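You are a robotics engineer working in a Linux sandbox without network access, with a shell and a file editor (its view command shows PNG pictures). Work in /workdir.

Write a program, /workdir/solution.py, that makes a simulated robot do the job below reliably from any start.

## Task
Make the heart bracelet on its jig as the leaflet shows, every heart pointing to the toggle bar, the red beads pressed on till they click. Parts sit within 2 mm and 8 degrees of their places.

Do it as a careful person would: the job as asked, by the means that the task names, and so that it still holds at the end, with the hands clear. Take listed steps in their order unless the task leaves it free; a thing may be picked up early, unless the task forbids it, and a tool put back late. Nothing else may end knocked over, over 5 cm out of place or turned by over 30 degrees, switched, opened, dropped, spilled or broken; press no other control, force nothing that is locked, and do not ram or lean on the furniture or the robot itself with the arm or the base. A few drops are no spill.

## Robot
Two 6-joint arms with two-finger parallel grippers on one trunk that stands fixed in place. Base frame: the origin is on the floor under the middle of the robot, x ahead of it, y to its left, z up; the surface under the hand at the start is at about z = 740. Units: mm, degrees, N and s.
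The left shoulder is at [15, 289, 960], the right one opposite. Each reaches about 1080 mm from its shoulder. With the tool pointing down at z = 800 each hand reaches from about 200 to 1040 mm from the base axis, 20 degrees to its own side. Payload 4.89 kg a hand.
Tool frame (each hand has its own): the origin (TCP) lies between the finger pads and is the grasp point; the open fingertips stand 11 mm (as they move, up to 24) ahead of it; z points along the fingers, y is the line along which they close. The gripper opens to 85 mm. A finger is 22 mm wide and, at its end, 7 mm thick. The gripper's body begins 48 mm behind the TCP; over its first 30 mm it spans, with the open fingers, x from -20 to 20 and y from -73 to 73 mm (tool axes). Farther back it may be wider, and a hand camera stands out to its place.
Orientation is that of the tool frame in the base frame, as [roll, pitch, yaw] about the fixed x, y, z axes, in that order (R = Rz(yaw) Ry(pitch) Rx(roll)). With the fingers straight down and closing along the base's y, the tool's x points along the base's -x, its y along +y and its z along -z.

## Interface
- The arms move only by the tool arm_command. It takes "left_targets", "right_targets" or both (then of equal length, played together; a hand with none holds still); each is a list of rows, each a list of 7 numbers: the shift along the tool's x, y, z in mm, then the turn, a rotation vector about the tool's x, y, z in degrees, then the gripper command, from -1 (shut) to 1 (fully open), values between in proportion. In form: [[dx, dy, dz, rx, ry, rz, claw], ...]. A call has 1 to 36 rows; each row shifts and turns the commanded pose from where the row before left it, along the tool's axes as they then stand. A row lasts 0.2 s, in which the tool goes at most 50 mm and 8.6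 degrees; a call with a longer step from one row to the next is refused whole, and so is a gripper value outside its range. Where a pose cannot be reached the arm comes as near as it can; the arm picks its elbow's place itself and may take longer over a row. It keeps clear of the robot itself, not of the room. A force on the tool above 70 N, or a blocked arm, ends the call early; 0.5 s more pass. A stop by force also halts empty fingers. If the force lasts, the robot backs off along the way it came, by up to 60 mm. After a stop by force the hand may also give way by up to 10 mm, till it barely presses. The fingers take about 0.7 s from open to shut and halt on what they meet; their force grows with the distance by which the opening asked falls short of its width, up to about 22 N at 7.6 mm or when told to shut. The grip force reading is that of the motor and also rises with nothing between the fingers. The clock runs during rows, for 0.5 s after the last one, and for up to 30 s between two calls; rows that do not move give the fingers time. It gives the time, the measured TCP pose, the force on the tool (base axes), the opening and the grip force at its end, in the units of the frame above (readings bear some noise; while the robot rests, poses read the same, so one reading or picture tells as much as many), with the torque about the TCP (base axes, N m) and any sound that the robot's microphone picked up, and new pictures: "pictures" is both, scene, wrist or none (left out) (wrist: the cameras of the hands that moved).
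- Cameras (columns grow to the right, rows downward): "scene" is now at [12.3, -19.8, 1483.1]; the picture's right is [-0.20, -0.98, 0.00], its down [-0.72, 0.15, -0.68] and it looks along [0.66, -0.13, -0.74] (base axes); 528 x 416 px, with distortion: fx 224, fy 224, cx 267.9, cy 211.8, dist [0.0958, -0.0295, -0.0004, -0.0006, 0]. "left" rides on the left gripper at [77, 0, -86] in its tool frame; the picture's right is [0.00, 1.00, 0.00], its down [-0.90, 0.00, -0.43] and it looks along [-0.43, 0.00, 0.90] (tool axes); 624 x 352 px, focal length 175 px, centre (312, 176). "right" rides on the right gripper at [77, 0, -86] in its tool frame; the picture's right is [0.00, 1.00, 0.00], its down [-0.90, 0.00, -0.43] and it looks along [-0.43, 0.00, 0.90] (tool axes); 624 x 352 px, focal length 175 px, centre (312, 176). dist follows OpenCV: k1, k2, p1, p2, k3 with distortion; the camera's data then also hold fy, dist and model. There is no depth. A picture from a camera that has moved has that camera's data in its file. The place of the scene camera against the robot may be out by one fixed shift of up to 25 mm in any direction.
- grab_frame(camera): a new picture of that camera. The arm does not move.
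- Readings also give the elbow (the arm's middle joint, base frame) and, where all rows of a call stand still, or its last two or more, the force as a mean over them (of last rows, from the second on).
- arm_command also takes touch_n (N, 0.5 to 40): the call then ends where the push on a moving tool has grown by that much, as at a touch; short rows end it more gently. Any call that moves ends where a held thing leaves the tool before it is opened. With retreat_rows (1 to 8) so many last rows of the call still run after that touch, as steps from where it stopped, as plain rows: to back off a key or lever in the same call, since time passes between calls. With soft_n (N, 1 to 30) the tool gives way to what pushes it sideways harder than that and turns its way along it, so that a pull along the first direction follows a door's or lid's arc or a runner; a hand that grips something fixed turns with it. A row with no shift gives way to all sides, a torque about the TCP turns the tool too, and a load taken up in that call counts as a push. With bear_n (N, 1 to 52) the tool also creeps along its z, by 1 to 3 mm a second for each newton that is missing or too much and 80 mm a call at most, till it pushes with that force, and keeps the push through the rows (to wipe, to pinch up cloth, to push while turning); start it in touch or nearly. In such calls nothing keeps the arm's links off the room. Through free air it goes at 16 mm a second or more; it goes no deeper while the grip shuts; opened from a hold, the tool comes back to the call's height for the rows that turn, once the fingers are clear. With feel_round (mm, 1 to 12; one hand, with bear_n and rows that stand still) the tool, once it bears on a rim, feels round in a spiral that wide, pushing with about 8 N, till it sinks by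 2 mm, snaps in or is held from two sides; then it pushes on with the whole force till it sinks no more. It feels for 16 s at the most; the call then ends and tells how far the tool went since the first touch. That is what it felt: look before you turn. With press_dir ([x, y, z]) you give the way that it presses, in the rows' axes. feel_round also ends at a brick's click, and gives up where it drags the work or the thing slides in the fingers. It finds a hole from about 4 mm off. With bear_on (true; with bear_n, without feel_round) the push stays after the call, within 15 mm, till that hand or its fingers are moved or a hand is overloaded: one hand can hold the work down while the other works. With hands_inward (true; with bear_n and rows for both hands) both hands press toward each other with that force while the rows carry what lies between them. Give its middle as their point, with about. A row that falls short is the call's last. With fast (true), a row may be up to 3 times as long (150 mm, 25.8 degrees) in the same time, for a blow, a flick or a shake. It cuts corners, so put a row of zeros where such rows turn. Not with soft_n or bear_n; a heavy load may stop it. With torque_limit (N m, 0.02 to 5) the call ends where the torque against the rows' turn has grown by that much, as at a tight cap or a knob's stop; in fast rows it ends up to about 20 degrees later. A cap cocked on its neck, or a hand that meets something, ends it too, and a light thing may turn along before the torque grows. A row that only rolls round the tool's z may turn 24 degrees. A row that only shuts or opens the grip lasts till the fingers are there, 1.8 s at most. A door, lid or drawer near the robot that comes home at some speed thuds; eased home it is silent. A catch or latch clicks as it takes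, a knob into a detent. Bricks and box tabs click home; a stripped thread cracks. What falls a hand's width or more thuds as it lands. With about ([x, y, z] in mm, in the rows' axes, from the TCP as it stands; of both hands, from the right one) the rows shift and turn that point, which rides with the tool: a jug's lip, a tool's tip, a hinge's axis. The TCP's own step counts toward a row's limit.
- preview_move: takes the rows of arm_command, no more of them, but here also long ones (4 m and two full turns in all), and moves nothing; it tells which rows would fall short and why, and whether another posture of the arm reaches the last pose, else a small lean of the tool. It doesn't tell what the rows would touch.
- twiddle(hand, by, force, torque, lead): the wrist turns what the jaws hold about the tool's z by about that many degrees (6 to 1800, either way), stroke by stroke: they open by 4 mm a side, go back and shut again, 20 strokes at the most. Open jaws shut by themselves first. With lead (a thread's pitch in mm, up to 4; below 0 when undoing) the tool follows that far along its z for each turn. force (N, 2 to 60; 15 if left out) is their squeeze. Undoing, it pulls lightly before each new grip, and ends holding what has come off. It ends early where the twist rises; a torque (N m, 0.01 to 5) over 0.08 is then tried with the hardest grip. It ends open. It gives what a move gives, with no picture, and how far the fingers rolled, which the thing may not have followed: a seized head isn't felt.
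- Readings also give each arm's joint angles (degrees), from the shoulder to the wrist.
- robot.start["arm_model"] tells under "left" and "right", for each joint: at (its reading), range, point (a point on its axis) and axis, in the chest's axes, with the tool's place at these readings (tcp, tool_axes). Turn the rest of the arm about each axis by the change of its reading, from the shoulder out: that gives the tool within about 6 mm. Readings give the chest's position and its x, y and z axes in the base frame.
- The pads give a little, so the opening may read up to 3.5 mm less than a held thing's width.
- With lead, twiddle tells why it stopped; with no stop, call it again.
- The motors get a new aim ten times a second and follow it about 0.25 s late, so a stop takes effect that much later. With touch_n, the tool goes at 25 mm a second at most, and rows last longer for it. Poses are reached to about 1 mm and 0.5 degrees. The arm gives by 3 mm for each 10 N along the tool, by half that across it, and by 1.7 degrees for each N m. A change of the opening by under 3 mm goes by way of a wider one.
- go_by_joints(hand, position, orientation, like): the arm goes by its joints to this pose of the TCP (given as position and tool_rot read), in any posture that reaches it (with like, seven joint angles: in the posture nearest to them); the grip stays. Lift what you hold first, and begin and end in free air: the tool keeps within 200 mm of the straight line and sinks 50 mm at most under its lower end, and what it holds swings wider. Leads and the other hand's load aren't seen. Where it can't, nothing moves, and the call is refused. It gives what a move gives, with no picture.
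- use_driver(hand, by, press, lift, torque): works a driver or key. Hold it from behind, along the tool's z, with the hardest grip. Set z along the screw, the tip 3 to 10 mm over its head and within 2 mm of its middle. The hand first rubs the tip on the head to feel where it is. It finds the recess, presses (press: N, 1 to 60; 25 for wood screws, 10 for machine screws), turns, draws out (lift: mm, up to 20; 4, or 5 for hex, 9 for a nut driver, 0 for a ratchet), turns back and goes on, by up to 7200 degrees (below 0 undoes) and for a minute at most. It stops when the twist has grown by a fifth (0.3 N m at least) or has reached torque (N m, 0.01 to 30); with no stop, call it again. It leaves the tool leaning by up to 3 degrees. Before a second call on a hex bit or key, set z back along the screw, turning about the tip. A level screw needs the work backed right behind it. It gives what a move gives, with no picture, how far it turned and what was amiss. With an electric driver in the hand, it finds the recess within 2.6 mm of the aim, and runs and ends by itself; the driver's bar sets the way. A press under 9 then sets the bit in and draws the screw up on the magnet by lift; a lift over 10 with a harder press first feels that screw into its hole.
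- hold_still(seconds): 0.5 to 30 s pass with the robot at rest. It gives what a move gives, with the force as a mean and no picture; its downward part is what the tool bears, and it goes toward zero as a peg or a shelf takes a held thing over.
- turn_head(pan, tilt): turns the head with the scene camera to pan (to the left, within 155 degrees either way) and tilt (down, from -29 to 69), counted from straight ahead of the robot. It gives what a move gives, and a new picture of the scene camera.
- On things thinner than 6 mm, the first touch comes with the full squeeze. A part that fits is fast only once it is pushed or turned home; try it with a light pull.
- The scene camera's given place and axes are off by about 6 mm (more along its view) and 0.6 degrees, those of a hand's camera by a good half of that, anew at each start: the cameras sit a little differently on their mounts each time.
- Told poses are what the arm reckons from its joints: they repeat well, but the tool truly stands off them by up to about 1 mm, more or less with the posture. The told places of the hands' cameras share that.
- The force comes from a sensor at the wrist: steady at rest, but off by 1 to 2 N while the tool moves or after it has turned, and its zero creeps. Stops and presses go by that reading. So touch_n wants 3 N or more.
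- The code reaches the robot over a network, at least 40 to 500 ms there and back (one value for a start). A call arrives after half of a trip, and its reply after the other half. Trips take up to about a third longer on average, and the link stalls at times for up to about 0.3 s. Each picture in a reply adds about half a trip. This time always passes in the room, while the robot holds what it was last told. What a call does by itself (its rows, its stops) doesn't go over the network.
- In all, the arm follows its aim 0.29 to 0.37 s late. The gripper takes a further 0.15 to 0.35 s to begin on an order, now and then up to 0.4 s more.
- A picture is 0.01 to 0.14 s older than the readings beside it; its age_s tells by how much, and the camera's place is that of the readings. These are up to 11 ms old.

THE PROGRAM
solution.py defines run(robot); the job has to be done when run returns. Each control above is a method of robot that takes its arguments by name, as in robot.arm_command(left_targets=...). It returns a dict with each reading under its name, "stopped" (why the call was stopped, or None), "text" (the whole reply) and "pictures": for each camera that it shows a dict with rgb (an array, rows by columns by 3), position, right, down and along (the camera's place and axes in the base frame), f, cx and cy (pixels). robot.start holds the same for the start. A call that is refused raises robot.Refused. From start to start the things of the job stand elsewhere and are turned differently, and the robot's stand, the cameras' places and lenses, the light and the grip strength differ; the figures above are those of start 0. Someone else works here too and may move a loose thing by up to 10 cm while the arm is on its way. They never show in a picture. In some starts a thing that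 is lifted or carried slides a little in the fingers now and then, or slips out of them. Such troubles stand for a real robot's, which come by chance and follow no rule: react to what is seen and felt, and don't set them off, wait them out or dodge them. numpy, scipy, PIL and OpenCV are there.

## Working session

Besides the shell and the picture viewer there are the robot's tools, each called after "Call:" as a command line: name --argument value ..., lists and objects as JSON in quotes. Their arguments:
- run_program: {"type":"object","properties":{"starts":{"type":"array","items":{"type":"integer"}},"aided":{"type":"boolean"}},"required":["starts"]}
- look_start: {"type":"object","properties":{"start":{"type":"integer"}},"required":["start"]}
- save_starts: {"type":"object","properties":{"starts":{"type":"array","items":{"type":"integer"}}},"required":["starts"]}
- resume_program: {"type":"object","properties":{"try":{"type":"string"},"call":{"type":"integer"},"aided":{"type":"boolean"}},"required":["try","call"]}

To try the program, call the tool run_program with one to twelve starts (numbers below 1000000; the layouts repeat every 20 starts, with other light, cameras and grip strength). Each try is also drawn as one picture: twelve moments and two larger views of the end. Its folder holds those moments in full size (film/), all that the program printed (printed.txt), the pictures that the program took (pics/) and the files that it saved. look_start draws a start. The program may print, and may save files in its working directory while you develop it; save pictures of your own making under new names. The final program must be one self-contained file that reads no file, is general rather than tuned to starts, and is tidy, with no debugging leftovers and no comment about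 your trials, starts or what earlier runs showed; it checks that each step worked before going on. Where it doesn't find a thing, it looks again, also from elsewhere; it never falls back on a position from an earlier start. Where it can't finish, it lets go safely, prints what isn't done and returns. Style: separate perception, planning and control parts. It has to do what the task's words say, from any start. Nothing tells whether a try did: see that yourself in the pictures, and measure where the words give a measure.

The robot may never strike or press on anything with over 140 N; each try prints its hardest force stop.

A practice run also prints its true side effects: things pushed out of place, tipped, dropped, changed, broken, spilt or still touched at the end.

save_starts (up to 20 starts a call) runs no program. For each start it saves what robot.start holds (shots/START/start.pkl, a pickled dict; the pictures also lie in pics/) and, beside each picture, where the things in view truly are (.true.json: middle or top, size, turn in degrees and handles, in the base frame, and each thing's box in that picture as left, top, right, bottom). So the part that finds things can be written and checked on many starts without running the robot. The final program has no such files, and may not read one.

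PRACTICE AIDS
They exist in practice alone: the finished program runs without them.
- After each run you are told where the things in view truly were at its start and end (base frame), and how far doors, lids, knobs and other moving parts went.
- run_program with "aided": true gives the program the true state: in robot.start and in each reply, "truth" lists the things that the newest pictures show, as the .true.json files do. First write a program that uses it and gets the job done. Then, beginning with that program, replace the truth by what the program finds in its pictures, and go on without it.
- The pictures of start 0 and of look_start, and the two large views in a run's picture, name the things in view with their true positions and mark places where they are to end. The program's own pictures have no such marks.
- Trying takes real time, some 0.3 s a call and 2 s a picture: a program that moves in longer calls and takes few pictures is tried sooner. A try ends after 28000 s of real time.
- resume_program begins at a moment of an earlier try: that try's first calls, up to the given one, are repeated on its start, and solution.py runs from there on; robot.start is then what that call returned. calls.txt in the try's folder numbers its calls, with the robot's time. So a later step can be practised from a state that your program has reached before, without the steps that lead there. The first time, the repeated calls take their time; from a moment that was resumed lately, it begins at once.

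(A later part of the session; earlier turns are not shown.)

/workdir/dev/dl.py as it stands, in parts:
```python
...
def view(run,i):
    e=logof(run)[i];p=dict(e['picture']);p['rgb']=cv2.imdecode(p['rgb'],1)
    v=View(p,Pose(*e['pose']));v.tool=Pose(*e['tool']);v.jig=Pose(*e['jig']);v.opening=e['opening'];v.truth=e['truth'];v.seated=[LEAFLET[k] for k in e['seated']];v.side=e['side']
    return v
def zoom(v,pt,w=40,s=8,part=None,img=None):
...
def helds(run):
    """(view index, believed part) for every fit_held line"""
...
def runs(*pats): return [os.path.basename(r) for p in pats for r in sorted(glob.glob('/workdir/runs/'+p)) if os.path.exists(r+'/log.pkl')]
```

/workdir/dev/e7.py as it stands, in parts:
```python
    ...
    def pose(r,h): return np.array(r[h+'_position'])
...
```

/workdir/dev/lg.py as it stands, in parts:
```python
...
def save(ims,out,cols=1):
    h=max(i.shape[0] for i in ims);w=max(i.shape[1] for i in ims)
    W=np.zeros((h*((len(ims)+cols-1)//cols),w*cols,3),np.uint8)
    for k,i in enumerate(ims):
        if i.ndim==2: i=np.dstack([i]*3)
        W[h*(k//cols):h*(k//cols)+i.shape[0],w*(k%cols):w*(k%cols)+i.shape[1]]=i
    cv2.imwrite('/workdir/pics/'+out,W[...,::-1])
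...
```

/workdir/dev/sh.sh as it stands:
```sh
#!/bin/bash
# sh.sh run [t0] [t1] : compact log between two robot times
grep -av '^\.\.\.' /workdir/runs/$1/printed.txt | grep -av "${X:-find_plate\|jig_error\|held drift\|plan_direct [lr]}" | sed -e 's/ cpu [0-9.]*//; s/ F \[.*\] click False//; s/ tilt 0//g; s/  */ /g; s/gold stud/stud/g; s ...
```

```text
t=790 c=396 r v126   held drift 0.26 d=[-0.   -0.26] dyaw 0.0 s0.86 at [  0. -80.  18.] o=11.6 truth [  1.1 -79.6  17.6] yaw -90.0 tilt 0
t=793 c=397 r v126   lower to 27.4 left 2.41 stop=False xy [  0.14 -79.78   8.81] F [-1.0, -0.3, 4.8] click True
t=798 c=400 r v127 find_plate (array([-0.27, -0.41,  0.  ]), np.float64(0.09))
t=800 c=401 r v128 jig_error (array([0.13, 0.59, 0.  ]), np.float64(-0.09))
The bracelet is done.
..............................................................................................................................................................................................................................................................................................................................................................................................................................................................................................................................................................................................................................................................................................................................................................................................................................................................................................................................................................................................................................................................................................................................................................................................................................................................................................................................................................................................................................................................................................................................................................................................................................................................................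..............................................................................................................................................................................................................................................................................................
t=806 c=402 r v128 END cpu 18 seated 19

start 123: the program ran to its end; ended at 832 s after 445 calls; force stops 0; side effects: none; picture: runs/035_start123/film.png
truly, at the start (base frame, mm): gold heart link middle [715.0, 305.0, 762.0], turned -180.0 degrees; copper heart link middle [715.0, 245.0, 762.0], turned -180.0 degrees; silver heart link middle [715.0, 185.0, 762.0], turned -180.0 degrees; copper heart link middle [635.0, 275.0, 762.0], turned -180.0 degrees; gold heart link middle [635.0, 215.0, 762.0], turned -180.0 degrees; toggle bar middle [637.0, 155.0, 762.0], turned -180.0 degrees; toggle ring middle [635.0, 335.0, 762.0], turned 180.0 degrees; bracelet jig middle [690.0, 20.0, 765.0], turned -90.0 degrees; work board middle [700.0, 20.0, 750.0], turned -90.0 degrees
truly, at the end (base frame, mm): link stud middle [690.0, 100.0, 783.0], turned -90.0 degrees; link stud middle [690.0, 68.0, 783.0], turned -76.0 degrees; link stud middle [690.0, 36.0, 783.0], turned -90.0 degrees; link stud middle [690.0, 4.0, 783.0], turned -91.0 degrees; link stud middle [690.0, -28.0, 783.0], turned -89.0 degrees; link stud middle [690.0, -60.0, 783.0], turned -90.0 degrees; gold heart link middle [690.0, 84.0, 780.0], turned -90.0 degrees; copper heart link middle [690.0, 52.0, 782.0], turned -90.0 degrees; silver heart link middle [690.0, 20.0, 780.0], turned -90.0 degrees; copper heart link middle [690.0, -12.0, 782.0], turned -90.0 degrees; gold heart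 link middle [690.0, -44.0, 780.0], turned -90.0 degrees; toggle bar middle [690.0, -67.0, 782.0], turned -90.0 degrees; toggle ring middle [691.0, 109.0, 782.0], turned 89.0 degrees; cap bead middle [690.0, 100.0, 788.0], turned -90.0 degrees; cap bead middle [690.0, 68.0, 788.0], turned -32.0 degrees; cap bead middle [690.0, 36.0, 788.0], turned -90.0 degrees
c=430 r v130   held drift 0.72 d=[-0.57 -0.45] dyaw 8.2 s0.84 at [-98.  -79.8  23.7] o=11.6 truth [ 0.1 15.9  8.5] yaw -90.0 tilt 0
t=816 c=438 r v131   held drift 0.29 d=[-0.27 -0.13] dyaw 4.2 s0.84 at [  0.1 -79.8  18. ] o=11.6 truth [ 0.1 15.9  8.5] yaw -90.0 tilt 0
t=819 c=439 r v131   lower to 27.5 left 2.72 stop=False xy [  0.06 -79.62   9.12] F [-0.3, 0.3, 7.4] click True
t=825 c=443 r v132 find_plate (array([ 0.04, -0.22,  0.  ]), np.float64(0.05))
t=826 c=444 r v133 jig_error (array([0.09, 0.04, 0.  ]), np.float64(-0.04))
The bracelet is done.
.....................................................................................................................................................................................................................................................................................................................................................................................................................................................................................................................................................................................................................................................................................................................................................................................................................................................................................................................................................................................................................................................................................................................................................................................................................................................................................................................................................................................................................................................................................................................................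.......................................................................................................................................................................................................................................................................................................................................................................................................................................
t=832 c=445 r v133 END cpu 19 seated 19

start 124: the program ran to its end; ended at 853 s after 426 calls; force stops 0; side effects: none; picture: runs/035_start124/film.png
truly, at the start (base frame, mm): link stud middle [585.0, -312.0, 765.0], turned -90.0 degrees; link stud middle [585.0, -348.0, 765.0], turned -90.0 degrees; link stud middle [585.0, -384.0, 765.0], turned -90.0 degrees; link stud middle [585.0, -420.0, 765.0], turned -90.0 degrees; gold heart link middle [665.0, 205.0, 762.0], turned -180.0 degrees; copper heart link middle [665.0, 145.0, 762.0], turned -180.0 degrees; silver heart link middle [665.0, 85.0, 762.0], turned -180.0 degrees; copper heart link middle [585.0, 175.0, 762.0], turned -180.0 degrees; gold heart link middle [585.0, 115.0, 762.0], turned -180.0 degrees; toggle bar middle [587.0, 55.0, 762.0], turned -180.0 degrees; toggle ring middle [585.0, 235.0, 762.0], turned -180.0 degrees; cap bead middle [665.0, -240.0, 766.0], turned -90.0 degrees; cap bead middle [665.0, -276.0, 766.0], turned -90.0 degrees; cap bead middle [665.0, -312.0, 766.0], turned -90.0 degrees; cap bead middle [665.0, -348.0, 766.0], turned -90.0 degrees; cap bead middle [665.0, -384.0, 766.0], turned -90.0 degrees
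truly, at the end (base frame, mm): link stud middle [640.0, 1.0, 783.0], turned -90.0 degrees; link stud middle [640.0, -31.0, 783.0], turned -89.0 degrees; link stud middle [640.0, -63.0, 783.0], turned -89.0 degrees; link stud middle [640.0, -96.0, 783.0], turned -91.0 degrees; link stud middle [640.0, -127.0, 783.0], turned -91.0 degrees; link stud middle [640.0, -159.0, 783.0], turned -89.0 degrees; gold heart link middle [640.0, -16.0, 780.0], turned -90.0 degrees; copper heart link middle [640.0, -48.0, 782.0], turned -90.0 degrees; silver heart link middle [640.0, -80.0, 780.0], turned -91.0 degrees; copper heart link middle [640.0, -112.0, 782.0], turned -90.0 degrees; gold heart link middle [640.0, -144.0, 780.0], turned -90.0 degrees; toggle bar middle [640.0, -167.0, 782.0], turned -90.0 degrees; toggle ring middle [640.0, 9.0, 782.0], turned 90.0 degrees; cap bead middle [640.0, 1.0, 788.0], turned -90.0 degrees; cap bead middle [640.0, -31.0, 788.0], turned -90.0 degrees; cap bead middle [640.0, -63.0, 788.0], turned -90.0 degrees
=415 r v137   held drift 0.45 d=[-0.11 -0.43] dyaw 2.6 s0.84 at [-98.3 -79.7  24.3] o=11.6 truth [ 0.  16.7  8.5] yaw -90.0 tilt 0
t=837 c=419 r v138   held drift 0.20 d=[ 0.17 -0.1 ] dyaw 3.0 s0.85 at [ -0.  -79.9  18.3] o=11.6 truth [ 0.  16.7  8.5] yaw -90.0 tilt 0
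t=839 c=420 r v138   lower to 27.2 left 2.55 stop=False xy [ -0.   -79.82   8.96] F [-1.4, -0.4, 5.8] click True
t=846 c=424 r v139 find_plate (array([-0.43,  0.27,  0.  ]), np.float64(-0.01))
t=848 c=425 r v140 jig_error (array([0.31, 0.36, 0.  ]), np.float64(-0.1))
The bracelet is done.
............................................................................................................................................................................................................................................................................................................................................................................................................................................................................................................................................................................................................................................................................................................................................................................................................................................................................................................................................................................................................................................................................................................................................................................................................................................................................................................................................................................................................................................................................................................................................................................................................................................................................................................................................................................................................................................................................................................................................................................
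t=853 c=426 r v140 END cpu 20 seated 19

start 130: the program ran to its end; ended at 1035 s after 497 calls; force stops 0; side effects: none; picture: runs/035_start130/film.png
truly, at the start (base frame, mm): gold heart link middle [815.0, 355.0, 762.0], turned -180.0 degrees; copper heart link middle [815.0, 295.0, 762.0], turned -180.0 degrees; silver heart link middle [815.0, 235.0, 762.0], turned -180.0 degrees; copper heart link middle [735.0, 325.0, 762.0], turned -180.0 degrees; gold heart link middle [735.0, 265.0, 762.0], turned -180.0 degrees; toggle bar middle [737.0, 205.0, 762.0], turned -180.0 degrees; toggle ring middle [735.0, 385.0, 762.0], turned -180.0 degrees; bracelet jig middle [790.0, 70.0, 765.0], turned -90.0 degrees; work board middle [800.0, 70.0, 750.0], turned -90.0 degrees
truly, at the end (base frame, mm): link stud middle [790.0, 86.0, 783.0], turned -90.0 degrees; link stud middle [790.0, 55.0, 783.0], turned -90.0 degrees; link stud middle [790.0, 23.0, 783.0], turned -90.0 degrees; link stud middle [790.0, -9.0, 783.0], turned -90.0 degrees; gold heart link middle [790.0, 134.0, 780.0], turned -90.0 degrees; copper heart link middle [790.0, 102.0, 782.0], turned -90.0 degrees; silver heart link middle [790.0, 70.0, 780.0], turned -90.0 degrees; copper heart link middle [790.0, 38.0, 782.0], turned -90.0 degrees; gold heart link middle [790.0, 7.0, 780.0], turned -90.0 degrees; toggle bar middle [790.0, -17.0, 782.0], turned -90.0 degrees; cap bead middle [790.0, 150.0, 788.0], turned -91.0 degrees; cap bead middle [790.0, 118.0, 788.0], turned -90.0 degrees; cap bead middle [790.0, 86.0, 788.0], turned -90.0 degrees; cap bead middle [790.0, 55.0, 788.0], turned -90.0 degrees; cap bead middle [790.0, 23.0, 788.0], turned -90.0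 degrees; cap bead middle [790.0, -9.0, 788.0], turned -90.0 degrees
   held drift 0.33 d=[ 0.01 -0.33] dyaw 3.6 s0.80 at [-99.1 -80.6  23.1] o=11.5 truth [-98.6 -80.8  22.7] yaw -90.0 tilt 0
t=1018 c=491 r v126   held drift 0.12 d=[-0.01 -0.12] dyaw 2.5 s0.84 at [  0.2 -79.8  17.8] o=11.5 truth [  0.3 -47.5   8.7] yaw -90.0 tilt 0
t=1021 c=492 r v126   lower to 27.3 left 2.66 stop=False xy [  0.28 -79.81   9.06] F [-1.0, -0.2, 5.7] click True
t=1027 c=495 r v127 find_plate (array([-0.94, -0.38,  0.  ]), np.float64(-0.01))
t=1028 c=496 r v128 jig_error (array([0.19, 0.45, 0.  ]), np.float64(0.04))
The bracelet is done.
.............................................................................................................................................................................................................................................................................................................................................................................................................................................................................................................................................................................................................................................................................................................................................................................................................................................................................................................................................................................................................................................................................................................................................................................................................................................................................................................................................................................................................................................................................................................................................................................................................................................................................................................................................................................................................................................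...............................................................................................................................
t=1034 c=497 r v128 END cpu 18 seated 19

start 132: the program ran to its end; ended at 914 s after 411 calls; force stops 0; side effects: none; picture: runs/035_start132/film.png
truly, at the start (base frame, mm): link stud middle [635.0, -190.0, 765.0], turned -90.0 degrees; link stud middle [635.0, -226.0, 765.0], turned -90.0 degrees; link stud middle [635.0, -262.0, 765.0], turned -90.0 degrees; link stud middle [635.0, -298.0, 765.0], turned -90.0 degrees; gold heart link middle [715.0, 255.0, 762.0], turned -180.0 degrees; copper heart link middle [715.0, 195.0, 762.0], turned -180.0 degrees; silver heart link middle [715.0, 135.0, 762.0], turned -180.0 degrees; copper heart link middle [635.0, 225.0, 762.0], turned -180.0 degrees; gold heart link middle [635.0, 165.0, 762.0], turned -180.0 degrees; toggle bar middle [637.0, 105.0, 762.0], turned -180.0 degrees; toggle ring middle [635.0, 285.0, 762.0], turned -180.0 degrees; cap bead middle [715.0, -190.0, 766.0], turned -90.0 degrees; cap bead middle [715.0, -226.0, 766.0], turned -90.0 degrees; cap bead middle [715.0, -262.0, 766.0], turned -90.0 degrees; cap bead middle [715.0, -298.0, 766.0], turned -90.0 degrees; cap bead middle [715.0, -334.0, 766.0], turned -90.0 degrees
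truly, at the end (base frame, mm): link stud middle [690.0, 51.0, 783.0], turned -90.0 degrees; link stud middle [690.0, 19.0, 783.0], turned -90.0 degrees; link stud middle [690.0, -13.0, 783.0], turned -90.0 degrees; link stud middle [690.0, -45.0, 783.0], turned -89.0 degrees; link stud middle [690.0, -77.0, 783.0], turned -90.0 degrees; link stud middle [690.0, -110.0, 783.0], turned -90.0 degrees; gold heart link middle [690.0, 34.0, 780.0], turned -90.0 degrees; copper heart link middle [690.0, 2.0, 782.0], turned -90.0 degrees; silver heart link middle [690.0, -30.0, 780.0], turned -90.0 degrees; copper heart link middle [691.0, -62.0, 782.0], turned -90.0 degrees; gold heart link middle [690.0, -93.0, 780.0], turned -90.0 degrees; toggle bar middle [690.0, -117.0, 782.0], turned -90.0 degrees; toggle ring middle [690.0, 59.0, 782.0], turned 90.0 degrees; cap bead middle [690.0, 51.0, 788.0], turned -90.0 degrees; cap bead middle [690.0, 19.0, 788.0], turned -90.0 degrees; cap bead middle [690.0, -13.0, 788.0], turned -90.0 degrees
399 r v127   held drift 0.31 d=[-0.02 -0.31] dyaw -1.0 s0.81 at [-98.  -79.4  24.2] o=11.7 truth [ 0.3 16.3  8.1] yaw -90.0 tilt 0
t=896 c=404 r v128   held drift 0.11 d=[ 0.08 -0.08] dyaw -3.1 s0.83 at [  0.4 -80.3  18.3] o=11.7 truth [ 0.3 16.3  8.1] yaw -90.0 tilt 0
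t=898 c=405 r v128   lower to 26.9 left 2.61 stop=False xy [  0.05 -80.2    9.01] F [-1.5, 0.4, 7.2] click True
t=906 c=409 r v129 find_plate (array([-0.4 , -0.36,  0.  ]), np.float64(0.08))
t=908 c=410 r v130 jig_error (array([0.12, 0.37, 0.  ]), np.float64(-0.08))
The bracelet is done.
............................................................................................................................................................................................................................................................................................................................................................................................................................................................................................................................................................................................................................................................................................................................................................................................................................................................................................................................................................................................................................................................................................................................................................................................................................................................................................................................................................................................................................................................................................................................................................................................................................................................................................................................................................................................................................................................................................................................................................................
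t=914 c=411 r v130 END cpu 17 seated 19

start 135: the program ran to its end; ended at 1091 s after 374 calls; force stops 0; side effects: none; picture: runs/035_start135/film.png
truly, at the start (base frame, mm): gold heart link middle [765.0, 155.0, 762.0], turned -180.0 degrees; copper heart link middle [765.0, 95.0, 762.0], turned -180.0 degrees; silver heart link middle [765.0, 35.0, 762.0], turned -180.0 degrees; copper heart link middle [685.0, 125.0, 762.0], turned -180.0 degrees; gold heart link middle [685.0, 65.0, 762.0], turned -180.0 degrees; toggle bar middle [687.0, 5.0, 762.0], turned -180.0 degrees; cap bead middle [765.0, -290.0, 766.0], turned -90.0 degrees; cap bead middle [765.0, -326.0, 766.0], turned -90.0 degrees
truly, at the end (base frame, mm): link stud middle [740.0, -50.0, 783.0], turned -90.0 degrees; link stud middle [740.0, -82.0, 783.0], turned -90.0 degrees; link stud middle [740.0, -114.0, 783.0], turned -90.0 degrees; link stud middle [740.0, -178.0, 783.0], turned -90.0 degrees; link stud middle [740.0, -210.0, 783.0], turned -90.0 degrees; link stud middle [740.0, -146.0, 783.0], turned -90.0 degrees; gold heart link middle [740.0, -65.0, 780.0], turned -90.0 degrees; copper heart link middle [740.0, -98.0, 782.0], turned -90.0 degrees; silver heart link middle [740.0, -130.0, 780.0], turned -90.0 degrees; copper heart link middle [740.0, -161.0, 782.0], turned -90.0 degrees; gold heart link middle [741.0, -194.0, 780.0], turned -90.0 degrees; toggle bar middle [687.0, 5.0, 762.0], turned -180.0 degrees; toggle ring middle [685.0, 185.0, 762.0], turned -180.0 degrees; cap bead middle [765.0, -290.0, 766.0], turned -90.0 degrees; cap bead middle [765.0, -326.0, 766.0], turned -90.0 degrees; cap bead middle [765.0, -362.0, 766.0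], turned -90.0 degrees
7.4] yaw -180.0 tilt 0 cpu 0.1
t=1065 c=371 l v170 plan_direct None cpu 0.3
t=1065 c=371 l v170 plan_any_grip None cpu 5.2
t=1065 c=371 l v170 plan_any_grip None cpu 13.2
Trying again: the gold toggle ring lies where it cannot be gripped
t=1083 c=372 l v171 find_plate (array([-1.02, -0.56,  0.  ]), np.float64(-0.17))
t=1085 c=373 l v172 jig_error (array([0.38, 0.18, 0.  ]), np.float64(0.04))
Stopped: the gold toggle ring could not be seated. Not on the jig: gold toggle ring, gold toggle bar, red bead, red bead, red bead, red bead, red bead, red bead.
...........................................................................................................................................................................................................................................................................................................................................................................................................................................................................................................................................................................................................................................................................................................................................................................................................................................................................................................................................................................................................................................................................................................................................................................................................................................................................................................................................................................................................................................................................................................................................................................................................................................................................................................................................................................................................................................................................................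.................................................................................
t=1091 c=374 l v172 END cpu 303 seated 11

start 140: the program ran to its end; ended at 843 s after 420 calls; force stops 0; side effects: none; picture: runs/035_start140/film.png
truly, at the start (base frame, mm): gold heart link middle [815.0, 155.0, 762.0], turned -180.0 degrees; copper heart link middle [815.0, 95.0, 762.0], turned -180.0 degrees; silver heart link middle [815.0, 35.0, 762.0], turned -180.0 degrees; copper heart link middle [735.0, 125.0, 762.0], turned -180.0 degrees; gold heart link middle [735.0, 65.0, 762.0], turned -180.0 degrees; bracelet jig middle [790.0, -130.0, 765.0], turned -90.0 degrees
truly, at the end (base frame, mm): link stud middle [790.0, -50.0, 783.0], turned -83.0 degrees; link stud middle [790.0, -82.0, 783.0], turned -90.0 degrees; link stud middle [790.0, -114.0, 783.0], turned -90.0 degrees; gold heart link middle [790.0, -66.0, 780.0], turned -89.0 degrees; copper heart link middle [790.0, -98.0, 782.0], turned -89.0 degrees; silver heart link middle [790.0, -129.0, 780.0], turned -91.0 degrees; copper heart link middle [791.0, -162.0, 782.0], turned -90.0 degrees; gold heart link middle [791.0, -194.0, 780.0], turned -90.0 degrees; toggle bar middle [791.0, -217.0, 782.0], turned -90.0 degrees; toggle ring middle [791.0, -41.0, 782.0], turned 90.0 degrees; cap bead middle [790.0, -50.0, 788.0], turned -83.0 degrees
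v125   held drift 0.73 d=[-0.72 -0.12] dyaw 1.8 s0.82 at [-97.7 -79.9  24.1] o=11.6 truth [-97.7 -80.1  23.2] yaw -90.0 tilt 0
t=827 c=413 r v126   held drift 0.35 d=[-0.35  0.06] dyaw -2.3 s0.86 at [ -0.  -79.8  18.1] o=11.6 truth [  0.3 -79.6  17.2] yaw -90.0 tilt 0
t=829 c=414 r v126   lower to 27.4 left 2.91 stop=False xy [  0.05 -79.73   9.32] F [-2.3, -0.4, 5.6] click True
t=836 c=418 r v127 find_plate (array([ 0.  , -0.15,  0.  ]), np.float64(0.04))
t=838 c=419 r v128 jig_error (array([0.26, 0.12, 0.  ]), np.float64(-0.03))
The bracelet is done.
.................................................................................................................................................................................................................................................................................................................................................................................................................................................................................................................................................................................................................................................................................................................................................................................................................................................................................................................................................................................................................................................................................................................................................................................................................................................................................................................................................................................................................................................................................................................................................................................................................................................................................................................................................................................................................................................................................................................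...........................................................
t=843 c=420 r v128 END cpu 17 seated 19

start 145: the program ran to its end; ended at 1047 s after 445 calls; force stops 0; side effects: none; picture: runs/035_start145/film.png
truly, at the start (base frame, mm): gold heart link middle [765.0, 205.0, 762.0], turned -180.0 degrees; copper heart link middle [765.0, 145.0, 762.0], turned -180.0 degrees; silver heart link middle [765.0, 85.0, 762.0], turned -180.0 degrees; copper heart link middle [685.0, 175.0, 762.0], turned -180.0 degrees; gold heart link middle [685.0, 115.0, 762.0], turned -180.0 degrees; toggle bar middle [687.0, 55.0, 762.0], turned -180.0 degrees; toggle ring middle [685.0, 235.0, 762.0], turned -180.0 degrees; bracelet jig middle [740.0, -80.0, 765.0], turned -90.0 degrees; work board middle [750.0, -80.0, 750.0], turned -90.0 degrees
truly, at the end (base frame, mm): link stud middle [740.0, 0.0, 783.0], turned -90.0 degrees; link stud middle [740.0, -31.0, 783.0], turned -90.0 degrees; link stud middle [740.0, -64.0, 783.0], turned -90.0 degrees; link stud middle [740.0, -96.0, 783.0], turned -90.0 degrees; link stud middle [740.0, -127.0, 783.0], turned -90.0 degrees; link stud middle [740.0, -160.0, 783.0], turned -90.0 degrees; gold heart link middle [740.0, -16.0, 780.0], turned -90.0 degrees; copper heart link middle [740.0, -48.0, 782.0], turned -90.0 degrees; silver heart link middle [740.0, -79.0, 780.0], turned -90.0 degrees; copper heart link middle [740.0, -112.0, 782.0], turned -90.0 degrees; gold heart link middle [740.0, -144.0, 780.0], turned -90.0 degrees; toggle bar middle [740.0, -167.0, 782.0], turned -90.0 degrees; toggle ring middle [741.0, 9.0, 782.0], turned 90.0 degrees; cap bead middle [740.0, 0.0, 788.0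], turned -90.0 degrees; cap bead middle [740.0, -31.0, 788.0], turned -90.0 degrees; cap bead middle [740.0, -64.0, 788.0], turned -90.0 degrees
.97] F [-1.4, 0.1, 4.4] click True
t=1030 c=439 r v127 find_plate (array([-0.18, -0.56,  0.  ]), np.float64(0.08))
t=1032 c=440 r v128 jig_error (array([0.17, 0.47, 0.  ]), np.float64(-0.09))
t=1037 c=442 r v130 examine [red bead 0.0,80.0,9.4 yaw 0.0 tilt 0 s1.00] -> [red bead -0.1,80.4,9.4 yaw -17.1 tilt 0 s0.86] truth [-0.3 79.7  8.7] yaw -90.0 tilt 0 cpu 0.1
t=1042 c=444 r v132 examine [red bead 0.0,16.0,9.4 yaw 0.0 tilt 0 s1.00] -> [red bead -0.0,16.4,9.4 yaw -23.6 tilt 0 s0.88] truth [-0.3 15.7  8.7] yaw -90.0 tilt 0 cpu 0.1
The bracelet is done.
................................................................................................................................................................................................................................................................................................................................................................................................................................................................................................................................................................................................................................................................................................................................................................................................................................................................................................................................................................................................................................................................................................................................................................................................................................................................................................................................................................................................................................................................................................................................................................................................................................................................................................................................................................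............................................................................................................................................................................................................
t=1047 c=445 r v132 END cpu 17 seated 19

start 154: the program ran to its end; ended at 885 s after 456 calls; force stops 0; side effects: none; picture: runs/035_start154/film.png
truly, at the start (base frame, mm): gold heart link middle [815.0, 355.0, 762.0], turned -180.0 degrees; copper heart link middle [815.0, 295.0, 762.0], turned -180.0 degrees; silver heart link middle [815.0, 235.0, 762.0], turned -180.0 degrees; copper heart link middle [735.0, 325.0, 762.0], turned -180.0 degrees; gold heart link middle [735.0, 265.0, 762.0], turned -180.0 degrees; toggle bar middle [737.0, 205.0, 762.0], turned -180.0 degrees; toggle ring middle [735.0, 385.0, 762.0], turned 180.0 degrees; cap bead middle [815.0, -162.0, 766.0], turned -90.0 degrees; cap bead middle [815.0, -198.0, 766.0], turned -90.0 degrees; cap bead middle [815.0, -234.0, 766.0], turned -90.0 degrees; cap bead middle [815.0, -270.0, 766.0], turned -90.0 degrees; bracelet jig middle [790.0, 70.0, 765.0], turned -90.0 degrees; work board middle [800.0, 70.0, 750.0], turned -90.0 degrees
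truly, at the end (base frame, mm): link stud middle [790.0, 54.0, 783.0], turned -90.0 degrees; link stud middle [790.0, 22.0, 783.0], turned -89.0 degrees; link stud middle [790.0, -10.0, 783.0], turned -89.0 degrees; gold heart link middle [791.0, 133.0, 780.0], turned -90.0 degrees; copper heart link middle [791.0, 102.0, 782.0], turned -90.0 degrees; silver heart link middle [790.0, 70.0, 780.0], turned -90.0 degrees; copper heart link middle [791.0, 38.0, 782.0], turned -89.0 degrees; gold heart link middle [791.0, 6.0, 780.0], turned -90.0 degrees; toggle bar middle [790.0, -17.0, 782.0], turned -90.0 degrees; cap bead middle [790.0, 150.0, 788.0], turned -90.0 degrees; cap bead middle [790.0, 118.0, 788.0], turned -90.0 degrees; cap bead middle [790.0, 86.0, 788.0], turned -90.0 degrees; cap bead middle [790.0, 54.0, 788.0], turned -90.0 degrees; cap bead middle [790.0, 22.0, 788.0], turned -90.0 degrees; cap bead middle [790.0, -10.0, 788.0], turned -89.0 degrees; teal t-shirt middle [637.0, -720.0, 762.0], its own corners (two of the hem, then the upper outer ends) [[586.0, -743.0, 743.0], [641.0, -714.0, 742.0], [669.0, -782.0, 741.0], [593.0, -605.0, 741.0]], the middle of its top edge [682.0, -685.0, 742.0], 22% lying open
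5   held drift 0.67 d=[ 0.29 -0.6 ] dyaw 3.4 s0.83 at [-98.  -80.1  24.2] o=11.7 truth [-98.  -80.2  24.6] yaw -90.0 tilt 0
t=870 c=450 r v126   held drift 0.36 d=[ 0.27 -0.24] dyaw -2.1 s0.86 at [  0.1 -79.9  17.9] o=11.7 truth [ -0.  -79.9  17.6] yaw -90.0 tilt 0
t=872 c=451 r v126   lower to 26.9 left 2.09 stop=False xy [  0.22 -79.73   8.49] F [-0.7, 0.1, 3.7] click True
t=877 c=454 r v127 find_plate (array([-1.51,  0.42,  0.  ]), np.float64(-0.15))
t=879 c=455 r v128 jig_error (array([-0.07,  0.4 ,  0.  ]), np.float64(-0.05))
The bracelet is done.
.................................................................................................................................................................................................................................................................................................................................................................................................................................................................................................................................................................................................................................................................................................................................................................................................................................................................................................................................................................................................................................................................................................................................................................................................................................................................................................................................................................................................................................................................................................................................................................................................................................................................................................................................................................................................................................................................................................................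...........................................................
t=885 c=456 r v128 END cpu 18 seated 19

start 157: the program ran to its end; ended at 772 s after 449 calls; force stops 0; side effects: none; picture: runs/035_start157/film.png
truly, at the start (base frame, mm): gold heart link middle [715.0, 255.0, 762.0], turned -180.0 degrees; copper heart link middle [715.0, 195.0, 762.0], turned -180.0 degrees; silver heart link middle [715.0, 135.0, 762.0], turned -180.0 degrees; copper heart link middle [635.0, 225.0, 762.0], turned -180.0 degrees; gold heart link middle [635.0, 165.0, 762.0], turned -180.0 degrees; toggle bar middle [637.0, 105.0, 762.0], turned -180.0 degrees; toggle ring middle [635.0, 285.0, 762.0], turned -180.0 degrees; bracelet jig middle [690.0, -30.0, 765.0], turned -90.0 degrees; work board middle [700.0, -30.0, 750.0], turned -90.0 degrees
truly, at the end (base frame, mm): link stud middle [690.0, 51.0, 783.0], turned -90.0 degrees; link stud middle [690.0, 18.0, 783.0], turned -90.0 degrees; link stud middle [690.0, -13.0, 783.0], turned -90.0 degrees; link stud middle [690.0, -46.0, 783.0], turned -90.0 degrees; link stud middle [690.0, -78.0, 783.0], turned -90.0 degrees; link stud middle [690.0, -110.0, 783.0], turned -89.0 degrees; gold heart link middle [690.0, 34.0, 780.0], turned -90.0 degrees; copper heart link middle [690.0, 2.0, 782.0], turned -90.0 degrees; silver heart link middle [690.0, -30.0, 780.0], turned -90.0 degrees; copper heart link middle [690.0, -62.0, 782.0], turned -90.0 degrees; gold heart link middle [690.0, -94.0, 780.0], turned -90.0 degrees; toggle bar middle [690.0, -117.0, 782.0], turned -90.0 degrees; toggle ring middle [690.0, 59.0, 782.0], turned 90.0 degrees; cap bead middle [690.0, 51.0, 788.0],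 turned -90.0 degrees; cap bead middle [690.0, 18.0, 788.0], turned -90.0 degrees; cap bead middle [690.0, -13.0, 788.0], turned -90.0 degrees
437 r v127   held drift 0.46 d=[ 0.29 -0.35] dyaw 7.2 s0.86 at [-98.2 -79.7  24.5] o=11.5 truth [-0.  17.   9.3] yaw -90.0 tilt 0
t=758 c=443 r v128   held drift 0.16 d=[ 0.13 -0.1 ] dyaw -0.9 s0.88 at [ -0.  -79.8  18.6] o=11.5 truth [-0.  17.   9.3] yaw -90.0 tilt 0
t=761 c=444 r v128   lower to 27.2 left 2.02 stop=False xy [  0.22 -79.64   8.41] F [0.1, 0.0, 4.8] click True
t=766 c=447 r v129 find_plate (array([-0.22, -0.39,  0.  ]), np.float64(0.23))
t=767 c=448 r v130 jig_error (array([-0.13,  0.26,  0.  ]), np.float64(-0.1))
The bracelet is done.
..................................................................................................................................................................................................................................................................................................................................................................................................................................................................................................................................................................................................................................................................................................................................................................................................................................................................................................................................................................................................................................................................................................................................................................................................................................................................................................................................................................................................................................................................................................................................................................................................................................................................................................................................................................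..........................................................................................................................................................................................................
t=772 c=449 r v130 END cpu 18 seated 19
```

```bash
cd /workdir; grep -a "Trying\|Looking\|PUT\|PRESS\|feel" runs/035_start*/printed.txt | sed 's/runs.035_//; s/.printed.txt//' | cut -c1-140 | uniq -c; grep -a -n "ring" runs/035_start135/printed.txt | grep -a "examine\|spot" | head -5 | cut -c1-330
```

```text
      1 start123:t=160 c=71 r v25   feel False [ 0.47 47.93 -2.6 ] 
      1 start123:Trying again: the gold stud slipped out of the fingers
      1 start123:t=288 c=143 r v48   feel True [ -0.01 -47.18  -1.2 ]  it sank and bears again, or is held from two sides; the commanded pose is now
      1 start124:t=158 c=73 r v25   feel True [-1.04 48.53 -0.68]  it sank and bears again, or is held from two sides; the commanded pose is now t
      1 start124:Trying again: the gold stud slipped out of the fingers
      1 start124:t=222 c=104 r v36   feel True [-1.04 15.53 -1.14]  it sank and bears again, or is held from two sides; the commanded pose is now t
      1 start124:Trying again: the gold stud slipped out of the fingers
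      1 start124:t=353 c=172 r v61   feel True [ -0.32 -79.89  -0.98]  it sank and bears again, or is held from two sides; the commanded pose is now
      1 start130:t=149 c=60 l v19   feel True [ 0.44 79.67 -1.27] it sank and bears again, or is held from two sides; the commanded pose is now th
      1 start132:t=249 c=106 r v37   feel True [ -0.44 -16.6   -0.89]  it sank and bears again, or is held from two sides; the commanded pose is now
      1 start132:t=291 c=125 r v43   feel True [ -0.77 -48.26  -0.96]  it sank and bears again, or is held from two sides; the commanded pose is now
      1 start135:t=192 c=92 r v31   feel True [-0.27 16.11 -1.08]  it sank and bears again, or is held from two sides; the commanded pose is now t
      1 start135:Trying again: the silver heart does not lie level in the fingers
      1 start135:t=402 c=202 l v61 PUT DOWN [silver heart 24.9,164.5,-17.0 yaw -0.1 tilt 0 s0.81] [-0.  0.]
     20 start135:Trying again: the gold toggle ring lies where it cannot be gripped
      1 start140:t=217 c=109 r v37   feel True [ -0.95 -16.45  -0.71]  it sank and bears again, or is held from two sides; the commanded pose is now
      1 start140:t=292 c=150 r v49   feel True [ -0.2  -79.32  -1.  ]  it sank and bears again, or is held from two sides; the commanded pose is now
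      1 start145:t=182 c=71 r v25   feel True [-0.69 48.32 -0.96]  it sank and bears again, or is held from two sides; the commanded pose is now t
      1 start145:t=361 c=155 r v49   feel True [ -0.49 -80.22  -1.16]  it sank and bears again, or is held from two sides; the commanded pose is now
      1 start154:t=312 c=144 r v43   feel True [ -0.41 -48.59  -0.76]  it sank and bears again, or is held from two sides; the commanded pose is now
      1 start157:t=173 c=90 r v31   feel True [-0.56 16.19 -1.47]  it sank and bears again, or is held from two sides; the commanded pose is now t
      1 start157:t=242 c=132 r v43   feel True [ -0.6  -47.98  -1.46]  it sank and bears again, or is held from two sides; the commanded pose is now
      1 start157:t=280 c=155 r v49   feel True [ -0.56 -80.37  -1.41]  it sank and bears again, or is held from two sides; the commanded pose is now
      1 start47:t=135 c=56 r v19   feel True [-0.72 79.68 -0.76]  it sank and bears again, or is held from two sides; the commanded pose is now t
      1 start47:t=710 c=310 l v95 PUT DOWN [gold toggle bar -54.5,195.4,-14.5 yaw 0.4 tilt 6 s0.88] [ 0. 12.]
      1 start51:t=226 c=114 r v37   feel False [ -1.15 -12.56   1.55] 
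      1 start51:Trying again: the stud did not find its pocket
      1 start51:t=237 c=120 r v37 PUT DOWN [gold stud -93.8,0.4,-28.5 yaw -4.8 tilt 0 s0.91] [ 0. -0.]
      1 start51:t=305 c=161 r v50   feel True [ -0.82 -47.84  -0.85]  it sank and bears again, or is held from two sides; the commanded pose is now 
      1 start51:t=343 c=183 r v56   feel True [ -1.04 -80.31  -0.85]  it sank and bears again, or is held from two sides; the commanded pose is now 
4:t=41 c=18 l v7 spot [-15. 235.] cpu 2.1 [cop eart -54,255,-17 0.89] [gol eart -54,195,-17 0.88] [cop eart 25,225,-17 0.87] [sil eart 25,165,-17 0.86] [gol eart 26,285,-17 0.85] [gol ring -55,315,-17 0.91] [gol  bar -52,135,-17 0.89]
102:t=615 c=295 l v94 examine [gold toggle ring -54.6,314.5,-16.9 yaw 0.0 tilt 0 s0.91] -> [gold toggle ring -54.4,315.1,-16.9 yaw -0.9 tilt 0 s0.88] truth [-54.5 315.  -17.4] yaw -180.0 tilt 0 cpu 0.1
109:t=639 c=299 l v98 examine [gold toggle ring -54.4,315.1,-16.9 yaw -0.9 tilt 0 s0.88] -> [gold toggle ring -54.4,314.9,-16.9 yaw -0.6 tilt 0 s0.86] truth [-54.5 315.  -17.4] yaw -180.0 tilt 0 cpu 0.1
116:t=662 c=303 l v102 examine [gold toggle ring -54.4,314.9,-16.9 yaw -0.6 tilt 0 s0.86] -> [gold toggle ring -54.3,314.8,-16.9 yaw -0.3 tilt 0 s0.87] truth [-54.5 315.  -17.4] yaw -180.0 tilt 0 cpu 0.1
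123:t=688 c=307 l v106 examine [gold toggle ring -54.3,314.8,-16.9 yaw -0.3 tilt 0 s0.87] -> [gold toggle ring -54.4,314.8,-16.9 yaw -0.8 tilt 0 s0.85] truth [-54.5 315.  -17.4] yaw -180.0 tilt 0 cpu 0.1
```

```bash
cd /workdir; W=230 dev/sh.sh 035_start135 370 640 | cut -c1-230; W=200 dev/sh.sh 035_start47 680 730
```

```text
t=370 l v60 examine [silver heart 25.4,165.2,-16.9 yaw -0.3 s0.86] -> [silver heart 25.3,165.2,-16.9 yaw -0.2 s0.81] truth [ 25.3 164.9 -17.3] yaw -180.0
t=380 l v60 lower to 2.6 left -0.18 stop=False xy [ 32.02 164.96 2.41]
Trying again: the silver heart does not lie level in the fingers
t=398 l v61 lower to -2.3 left 4.81 stop=True xy [ 24.88 164.5 -17.02]
t=402 l v61 PUT DOWN [silver heart 24.9,164.5,-17.0 yaw -0.1 s0.81] [-0. 0.]
t=408 l v64 spot [ 25. 165.] [gol eart -55,195,-17 0.88] [cop eart -55,255,-17 0.87] [cop eart 25,225,-17 0.86] [sil eart 25,165,-17 0.82] [gol bar -52,135,-17 0.90] [gol bar -52,311,-17 0.60] [gol bar -66,315,-17 0.59]
t=413 l v66 examine [silver heart 24.9,164.7,-16.9 yaw -0.0 s0.82] -> [silver heart 24.9,164.8,-16.9 yaw 0.0 s0.82] truth [ 25.3 164.9 -17.3] yaw -180.0
t=420 l v66 lower to 2.6 left -0.18 stop=False xy [ 30.92 164.66 2.41]
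t=440 l v68 lower to 21.0 left -0.41 stop=False xy [0.05 0.22 1.09]
t=455 r v71 examine [silver heart 0.0,0.0,1.1 yaw 90.0 s1.00] -> [silver heart 0.1,0.2,1.1 yaw 89.9 s0.69] truth [-0.2 -0.8 -0. ] yaw -90.0
t=460 r v73 examine [gold heart -54.6,194.9,-16.9 yaw -0.3 s0.88] -> [gold heart -55.0,194.8,-16.9 yaw 0.0 s0.83] truth [-55.1 194.2 -18.2] yaw -180.0
t=468 r v73 lower to 2.6 left 0.02 stop=False xy [-49.23 194.9 2.61]
t=485 r v75 lower to 21.2 left -0.10 stop=False xy [ 0.56 -63.71 1.39]
t=496 r v78 examine [gold heart 0.0,-64.0,1.1 yaw 90.0 s1.00] -> [gold heart 0.7,-63.7,1.1 yaw 89.9 s0.80] truth [ 0.7 -64.8 0. ] yaw -90.0
t=507 l v80 examine [copper heart 25.4,224.7,-16.9 yaw 0.4 s0.86] -> [copper heart 25.4,224.8,-16.9 yaw 0.0 s0.85] truth [ 25.4 224.9 -17.3] yaw -180.0
t=514 l v80 lower to 2.6 left 0.18 stop=False xy [ 32.01 224.66 2.77]
t=534 l v82 lower to 23.6 left 0.80 stop=False xy [ 0.14 31.74 4.51]
t=550 r v85 examine [copper heart 0.0,32.0,3.3 yaw 90.0 s1.00] -> [copper heart 0.2,32.0,3.3 yaw 89.1 s0.74] truth [-0.2 31.2 1.9] yaw -90.0
t=554 r v87 examine [copper heart -54.6,254.8,-16.9 yaw -0.0 s0.87] -> [copper heart -55.1,255.0,-16.9 yaw 0.1 s0.85] truth [-55.1 254.2 -18.2] yaw -180.0
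t=568 l v87 lower to 2.6 left -0.24 stop=False xy [-48.65 254.97 2.36]
t=588 l v89 lower to 23.0 left -0.04 stop=False xy [ -0.39 -31.95 3.66]
t=604 r v92 examine [copper heart 0.0,-32.0,3.3 yaw 90.0 s1.00] -> [copper heart -0.1,-31.5,3.3 yaw 89.8 s0.73] truth [ -0.2 -31.8 2. ] yaw -90.0
t=615 l v94 examine [gold toggle ring -54.6,314.5,-16.9 yaw 0.0 s0.91] -> [gold toggle ring -54.4,315.1,-16.9 yaw -0.9 s0.88] truth [-54.5 315. -17.4] yaw -180.0
t=615 l v94 plan_direct None
t=615 l v94 plan_any_grip None
t=615 l v94 plan_any_grip None
Trying again: the gold toggle ring lies where it cannot be gripped
t=639 l v98 examine [gold toggle ring -54.4,315.1,-16.9 yaw -0.9 s0.88] -> [gold toggle ring -54.4,314.9,-16.9 yaw -0.6 s0.86] truth [-54.5 315. -17.4] yaw -180.0
t=639 l v98 plan_direct None
t=639 l v98 plan_any_grip None
t=639 l v98 plan_any_grip None
Trying again: the gold toggle ring lies where it cannot be gripped
t=696 l v95 lower to 4.0 left 0.07 stop=False xy [-63.15 134.88 4.05]
t=706 l v95 lower to -2.2 left 6.08 stop=True xy [-54.49 195.38 -14.53]
t=710 l v95 PUT DOWN [gold toggle bar -54.5,195.4,-14.5 yaw 0.4 tilt 6 s0.88] [ 0. 12.]
t=712 l v96 spot [-54. 195.] [gol bar -54,195,-17 0.91]
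t=718 l v98 examine [gold toggle bar -53.6,195.2,-16.9 yaw -0.0 s0.91] -> [gold toggle bar -53.5,195.2,-16.9 yaw 0.4 s0.89] truth [-54.2 195.6 -15.7] yaw -179.0
```

```bash
cd /workdir; grep -a "held drift" runs/035_start135/printed.txt | sed -n 15,20p | cut -c1-170; grep -a -B1 -A2 "examine \[gold toggle bar" runs/035_start47/printed.txt | head -5 | cut -c1-220; echo; cat runs/0{19,2?,35}_*/printed.txt | grep -a " spot " | python3 -c "
import sys,re
for l in sys.stdin:
    m=re.search(r'spot \[(.*?)\]',l); c=[float(x) for x in m[1].split()]
    for k in re.findall(r'\[(\w+) +(\w+) ([-\d]+),([-\d]+),([-\d]+) ([\d.]+)\]',l):
        if float(k[5])<0.72: print(k[0],k[1],','.join(k[2:5]),k[5],'off',int(k[2])-int(c[0]),int(k[3])-int(c[1]),end=' | ')
"
```

```text
t=356 c=182 l v56   held drift 0.22 d=[0.04 0.16] dyaw -0.4 s0.70 at [-0.  64.2  1.6] o=28.8 truth [ 0.2 64.9  0.8] yaw -90.0 tilt 1
t=390 c=197 l v61   held drift 0.26 d=[-0.26  0.02] dyaw -0.0 s0.31 at [-95.6   0.6  25.7] o=28.8 truth [-94.9   0.1  24.8] yaw -90.0 tilt 0
t=430 c=214 l v67   held drift 0.46 d=[-0.39  0.05] dyaw 0.2 s0.45 at [-94.5  -0.1  25.1] o=28.8 truth [-94.9   0.1  24.8] yaw -90.0 tilt 0
t=437 c=219 l v68   held drift 0.23 d=[ 0.06 -0.21] dyaw 0.1 s0.47 at [-0.1 -0.1 13.8] o=28.8 truth [ 0.1 -0.1 13.8] yaw -90.0 tilt 0
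t=441 c=221 l v69   held drift 0.16 d=[0.12 0.03] dyaw 0.1 s0.58 at [0.  0.2 1.2] o=28.8 truth [ 0.1 -0.1  0.8] yaw -90.0 tilt 0
t=476 c=236 r v74   held drift 0.49 d=[-0.22 -0.34] dyaw -0.5 s0.72 at [-95.  -63.5  25.1] o=28.8 truth [-95.3 -64.8  24. ] yaw -90.0 tilt 0
t=670 c=297 r v93 examine [gold toggle ring 0.0,89.0,3.3 yaw -90.0 tilt 0 s1.00] -> [gold toggle ring 0.2,89.1,3.3 yaw -90.4 tilt 0 s0.73] truth [ 0.8 88.   2.7] yaw 90.0 tilt 0 cpu 0.1
t=674 c=299 r v95 examine [gold toggle bar -52.6,134.8,-16.9 yaw -0.4 tilt 0 s0.89] -> [gold toggle bar -53.1,134.8,-16.8 yaw -0.1 tilt 7 s0.88] truth [-53.3 133.9 -17.3] yaw -180.0 tilt 0 cpu 0.1
t=674 c=299 r v95 plan_direct None cpu 0.0
t=674 c=299 r v95 plan_any_grip left [-63.36 134.8    3.98] [-0.  0.] w24.0 o33.0 bite 3.8 ov 11.0 floor False cpu 7.8
--

gol stud -95,-161,-29 0.69 off -4 26 | gol stud -98,-102,-29 0.64 off -22 78 | gol ring 62,-29,-29 0.60 off 84 11 | gol stud 51,79,-25 0.69 off 73 119 | gol stud 25,84,-15 0.63 off 47 124 | red bead 33,215,-25 0.59 off 48 -20 | gol bar -25,102,-15 0.57 off 70 12 | gol bar -53,311,-17 0.58 off -78 146 | gol stud -59,137,-29 0.60 off 42 160 | gol bar -53,310,-17 0.59 off -78 145 | red bead 34,215,-25 0.60 off 49 -20 | gol stud -72,186,-25 0.68 off -17 -9 | gol eart -53,189,-29 0.65 off 27 64 | gol ring -55,314,-17 0.67 off -80 149 | gol eart -100,132,-29 0.71 off -1 59 | gol eart -5,98,1 0.68 off -30 -67 | gol bar -53,312,-17 0.58 off -78 147 | cop eart -101,77,-29 0.71 off 0 0 | gol bar -52,311,-17 0.60 off -77 146 | gol bar -66,315,-17 0.59 off -91 150 | 
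```

```bash
cd /workdir/dev; cat > h1.py <<'E'
from dl import *
ims=[]
for run,i in (('035_start135',61),('035_start135',67),('035_start135',74)):
    v=view(run,i); p=[h for h in helds(run) if h[0]==i][0][1]
    ims+=[zoom(v,p.pose.position,70,4),zoom(v,p.pose.position,70,4,img=v.wire)]
lg.save(ims[::2]+ims[1::2],'a.png',3)
import collections
S=collections.defaultdict(list)
for run in runs('019*','026*','035*'):
    for i,p,s,d in helds(run): S[p.name].append(s)
for k,v in S.items(): print(k,len(v),np.sort(v)[:8])
E
python3 h1.py
```

```text
gold stud 272 [0.67 0.78 0.8  0.8  0.81 0.81 0.82 0.83]
gold heart 135 [0.53 0.54 0.55 0.56 0.59 0.59 0.6  0.6 ]
silver heart 71 [0.31 0.39 0.41 0.42 0.43 0.43 0.43 0.44]
copper heart 122 [0.44 0.49 0.49 0.51 0.51 0.52 0.52 0.52]
gold toggle ring 68 [0.37 0.43 0.44 0.45 0.45 0.47 0.47 0.48]
gold toggle bar 57 [0.5  0.52 0.52 0.52 0.52 0.54 0.54 0.54]
red bead 229 [0.63 0.63 0.66 0.66 0.67 0.68 0.71 0.73]
```

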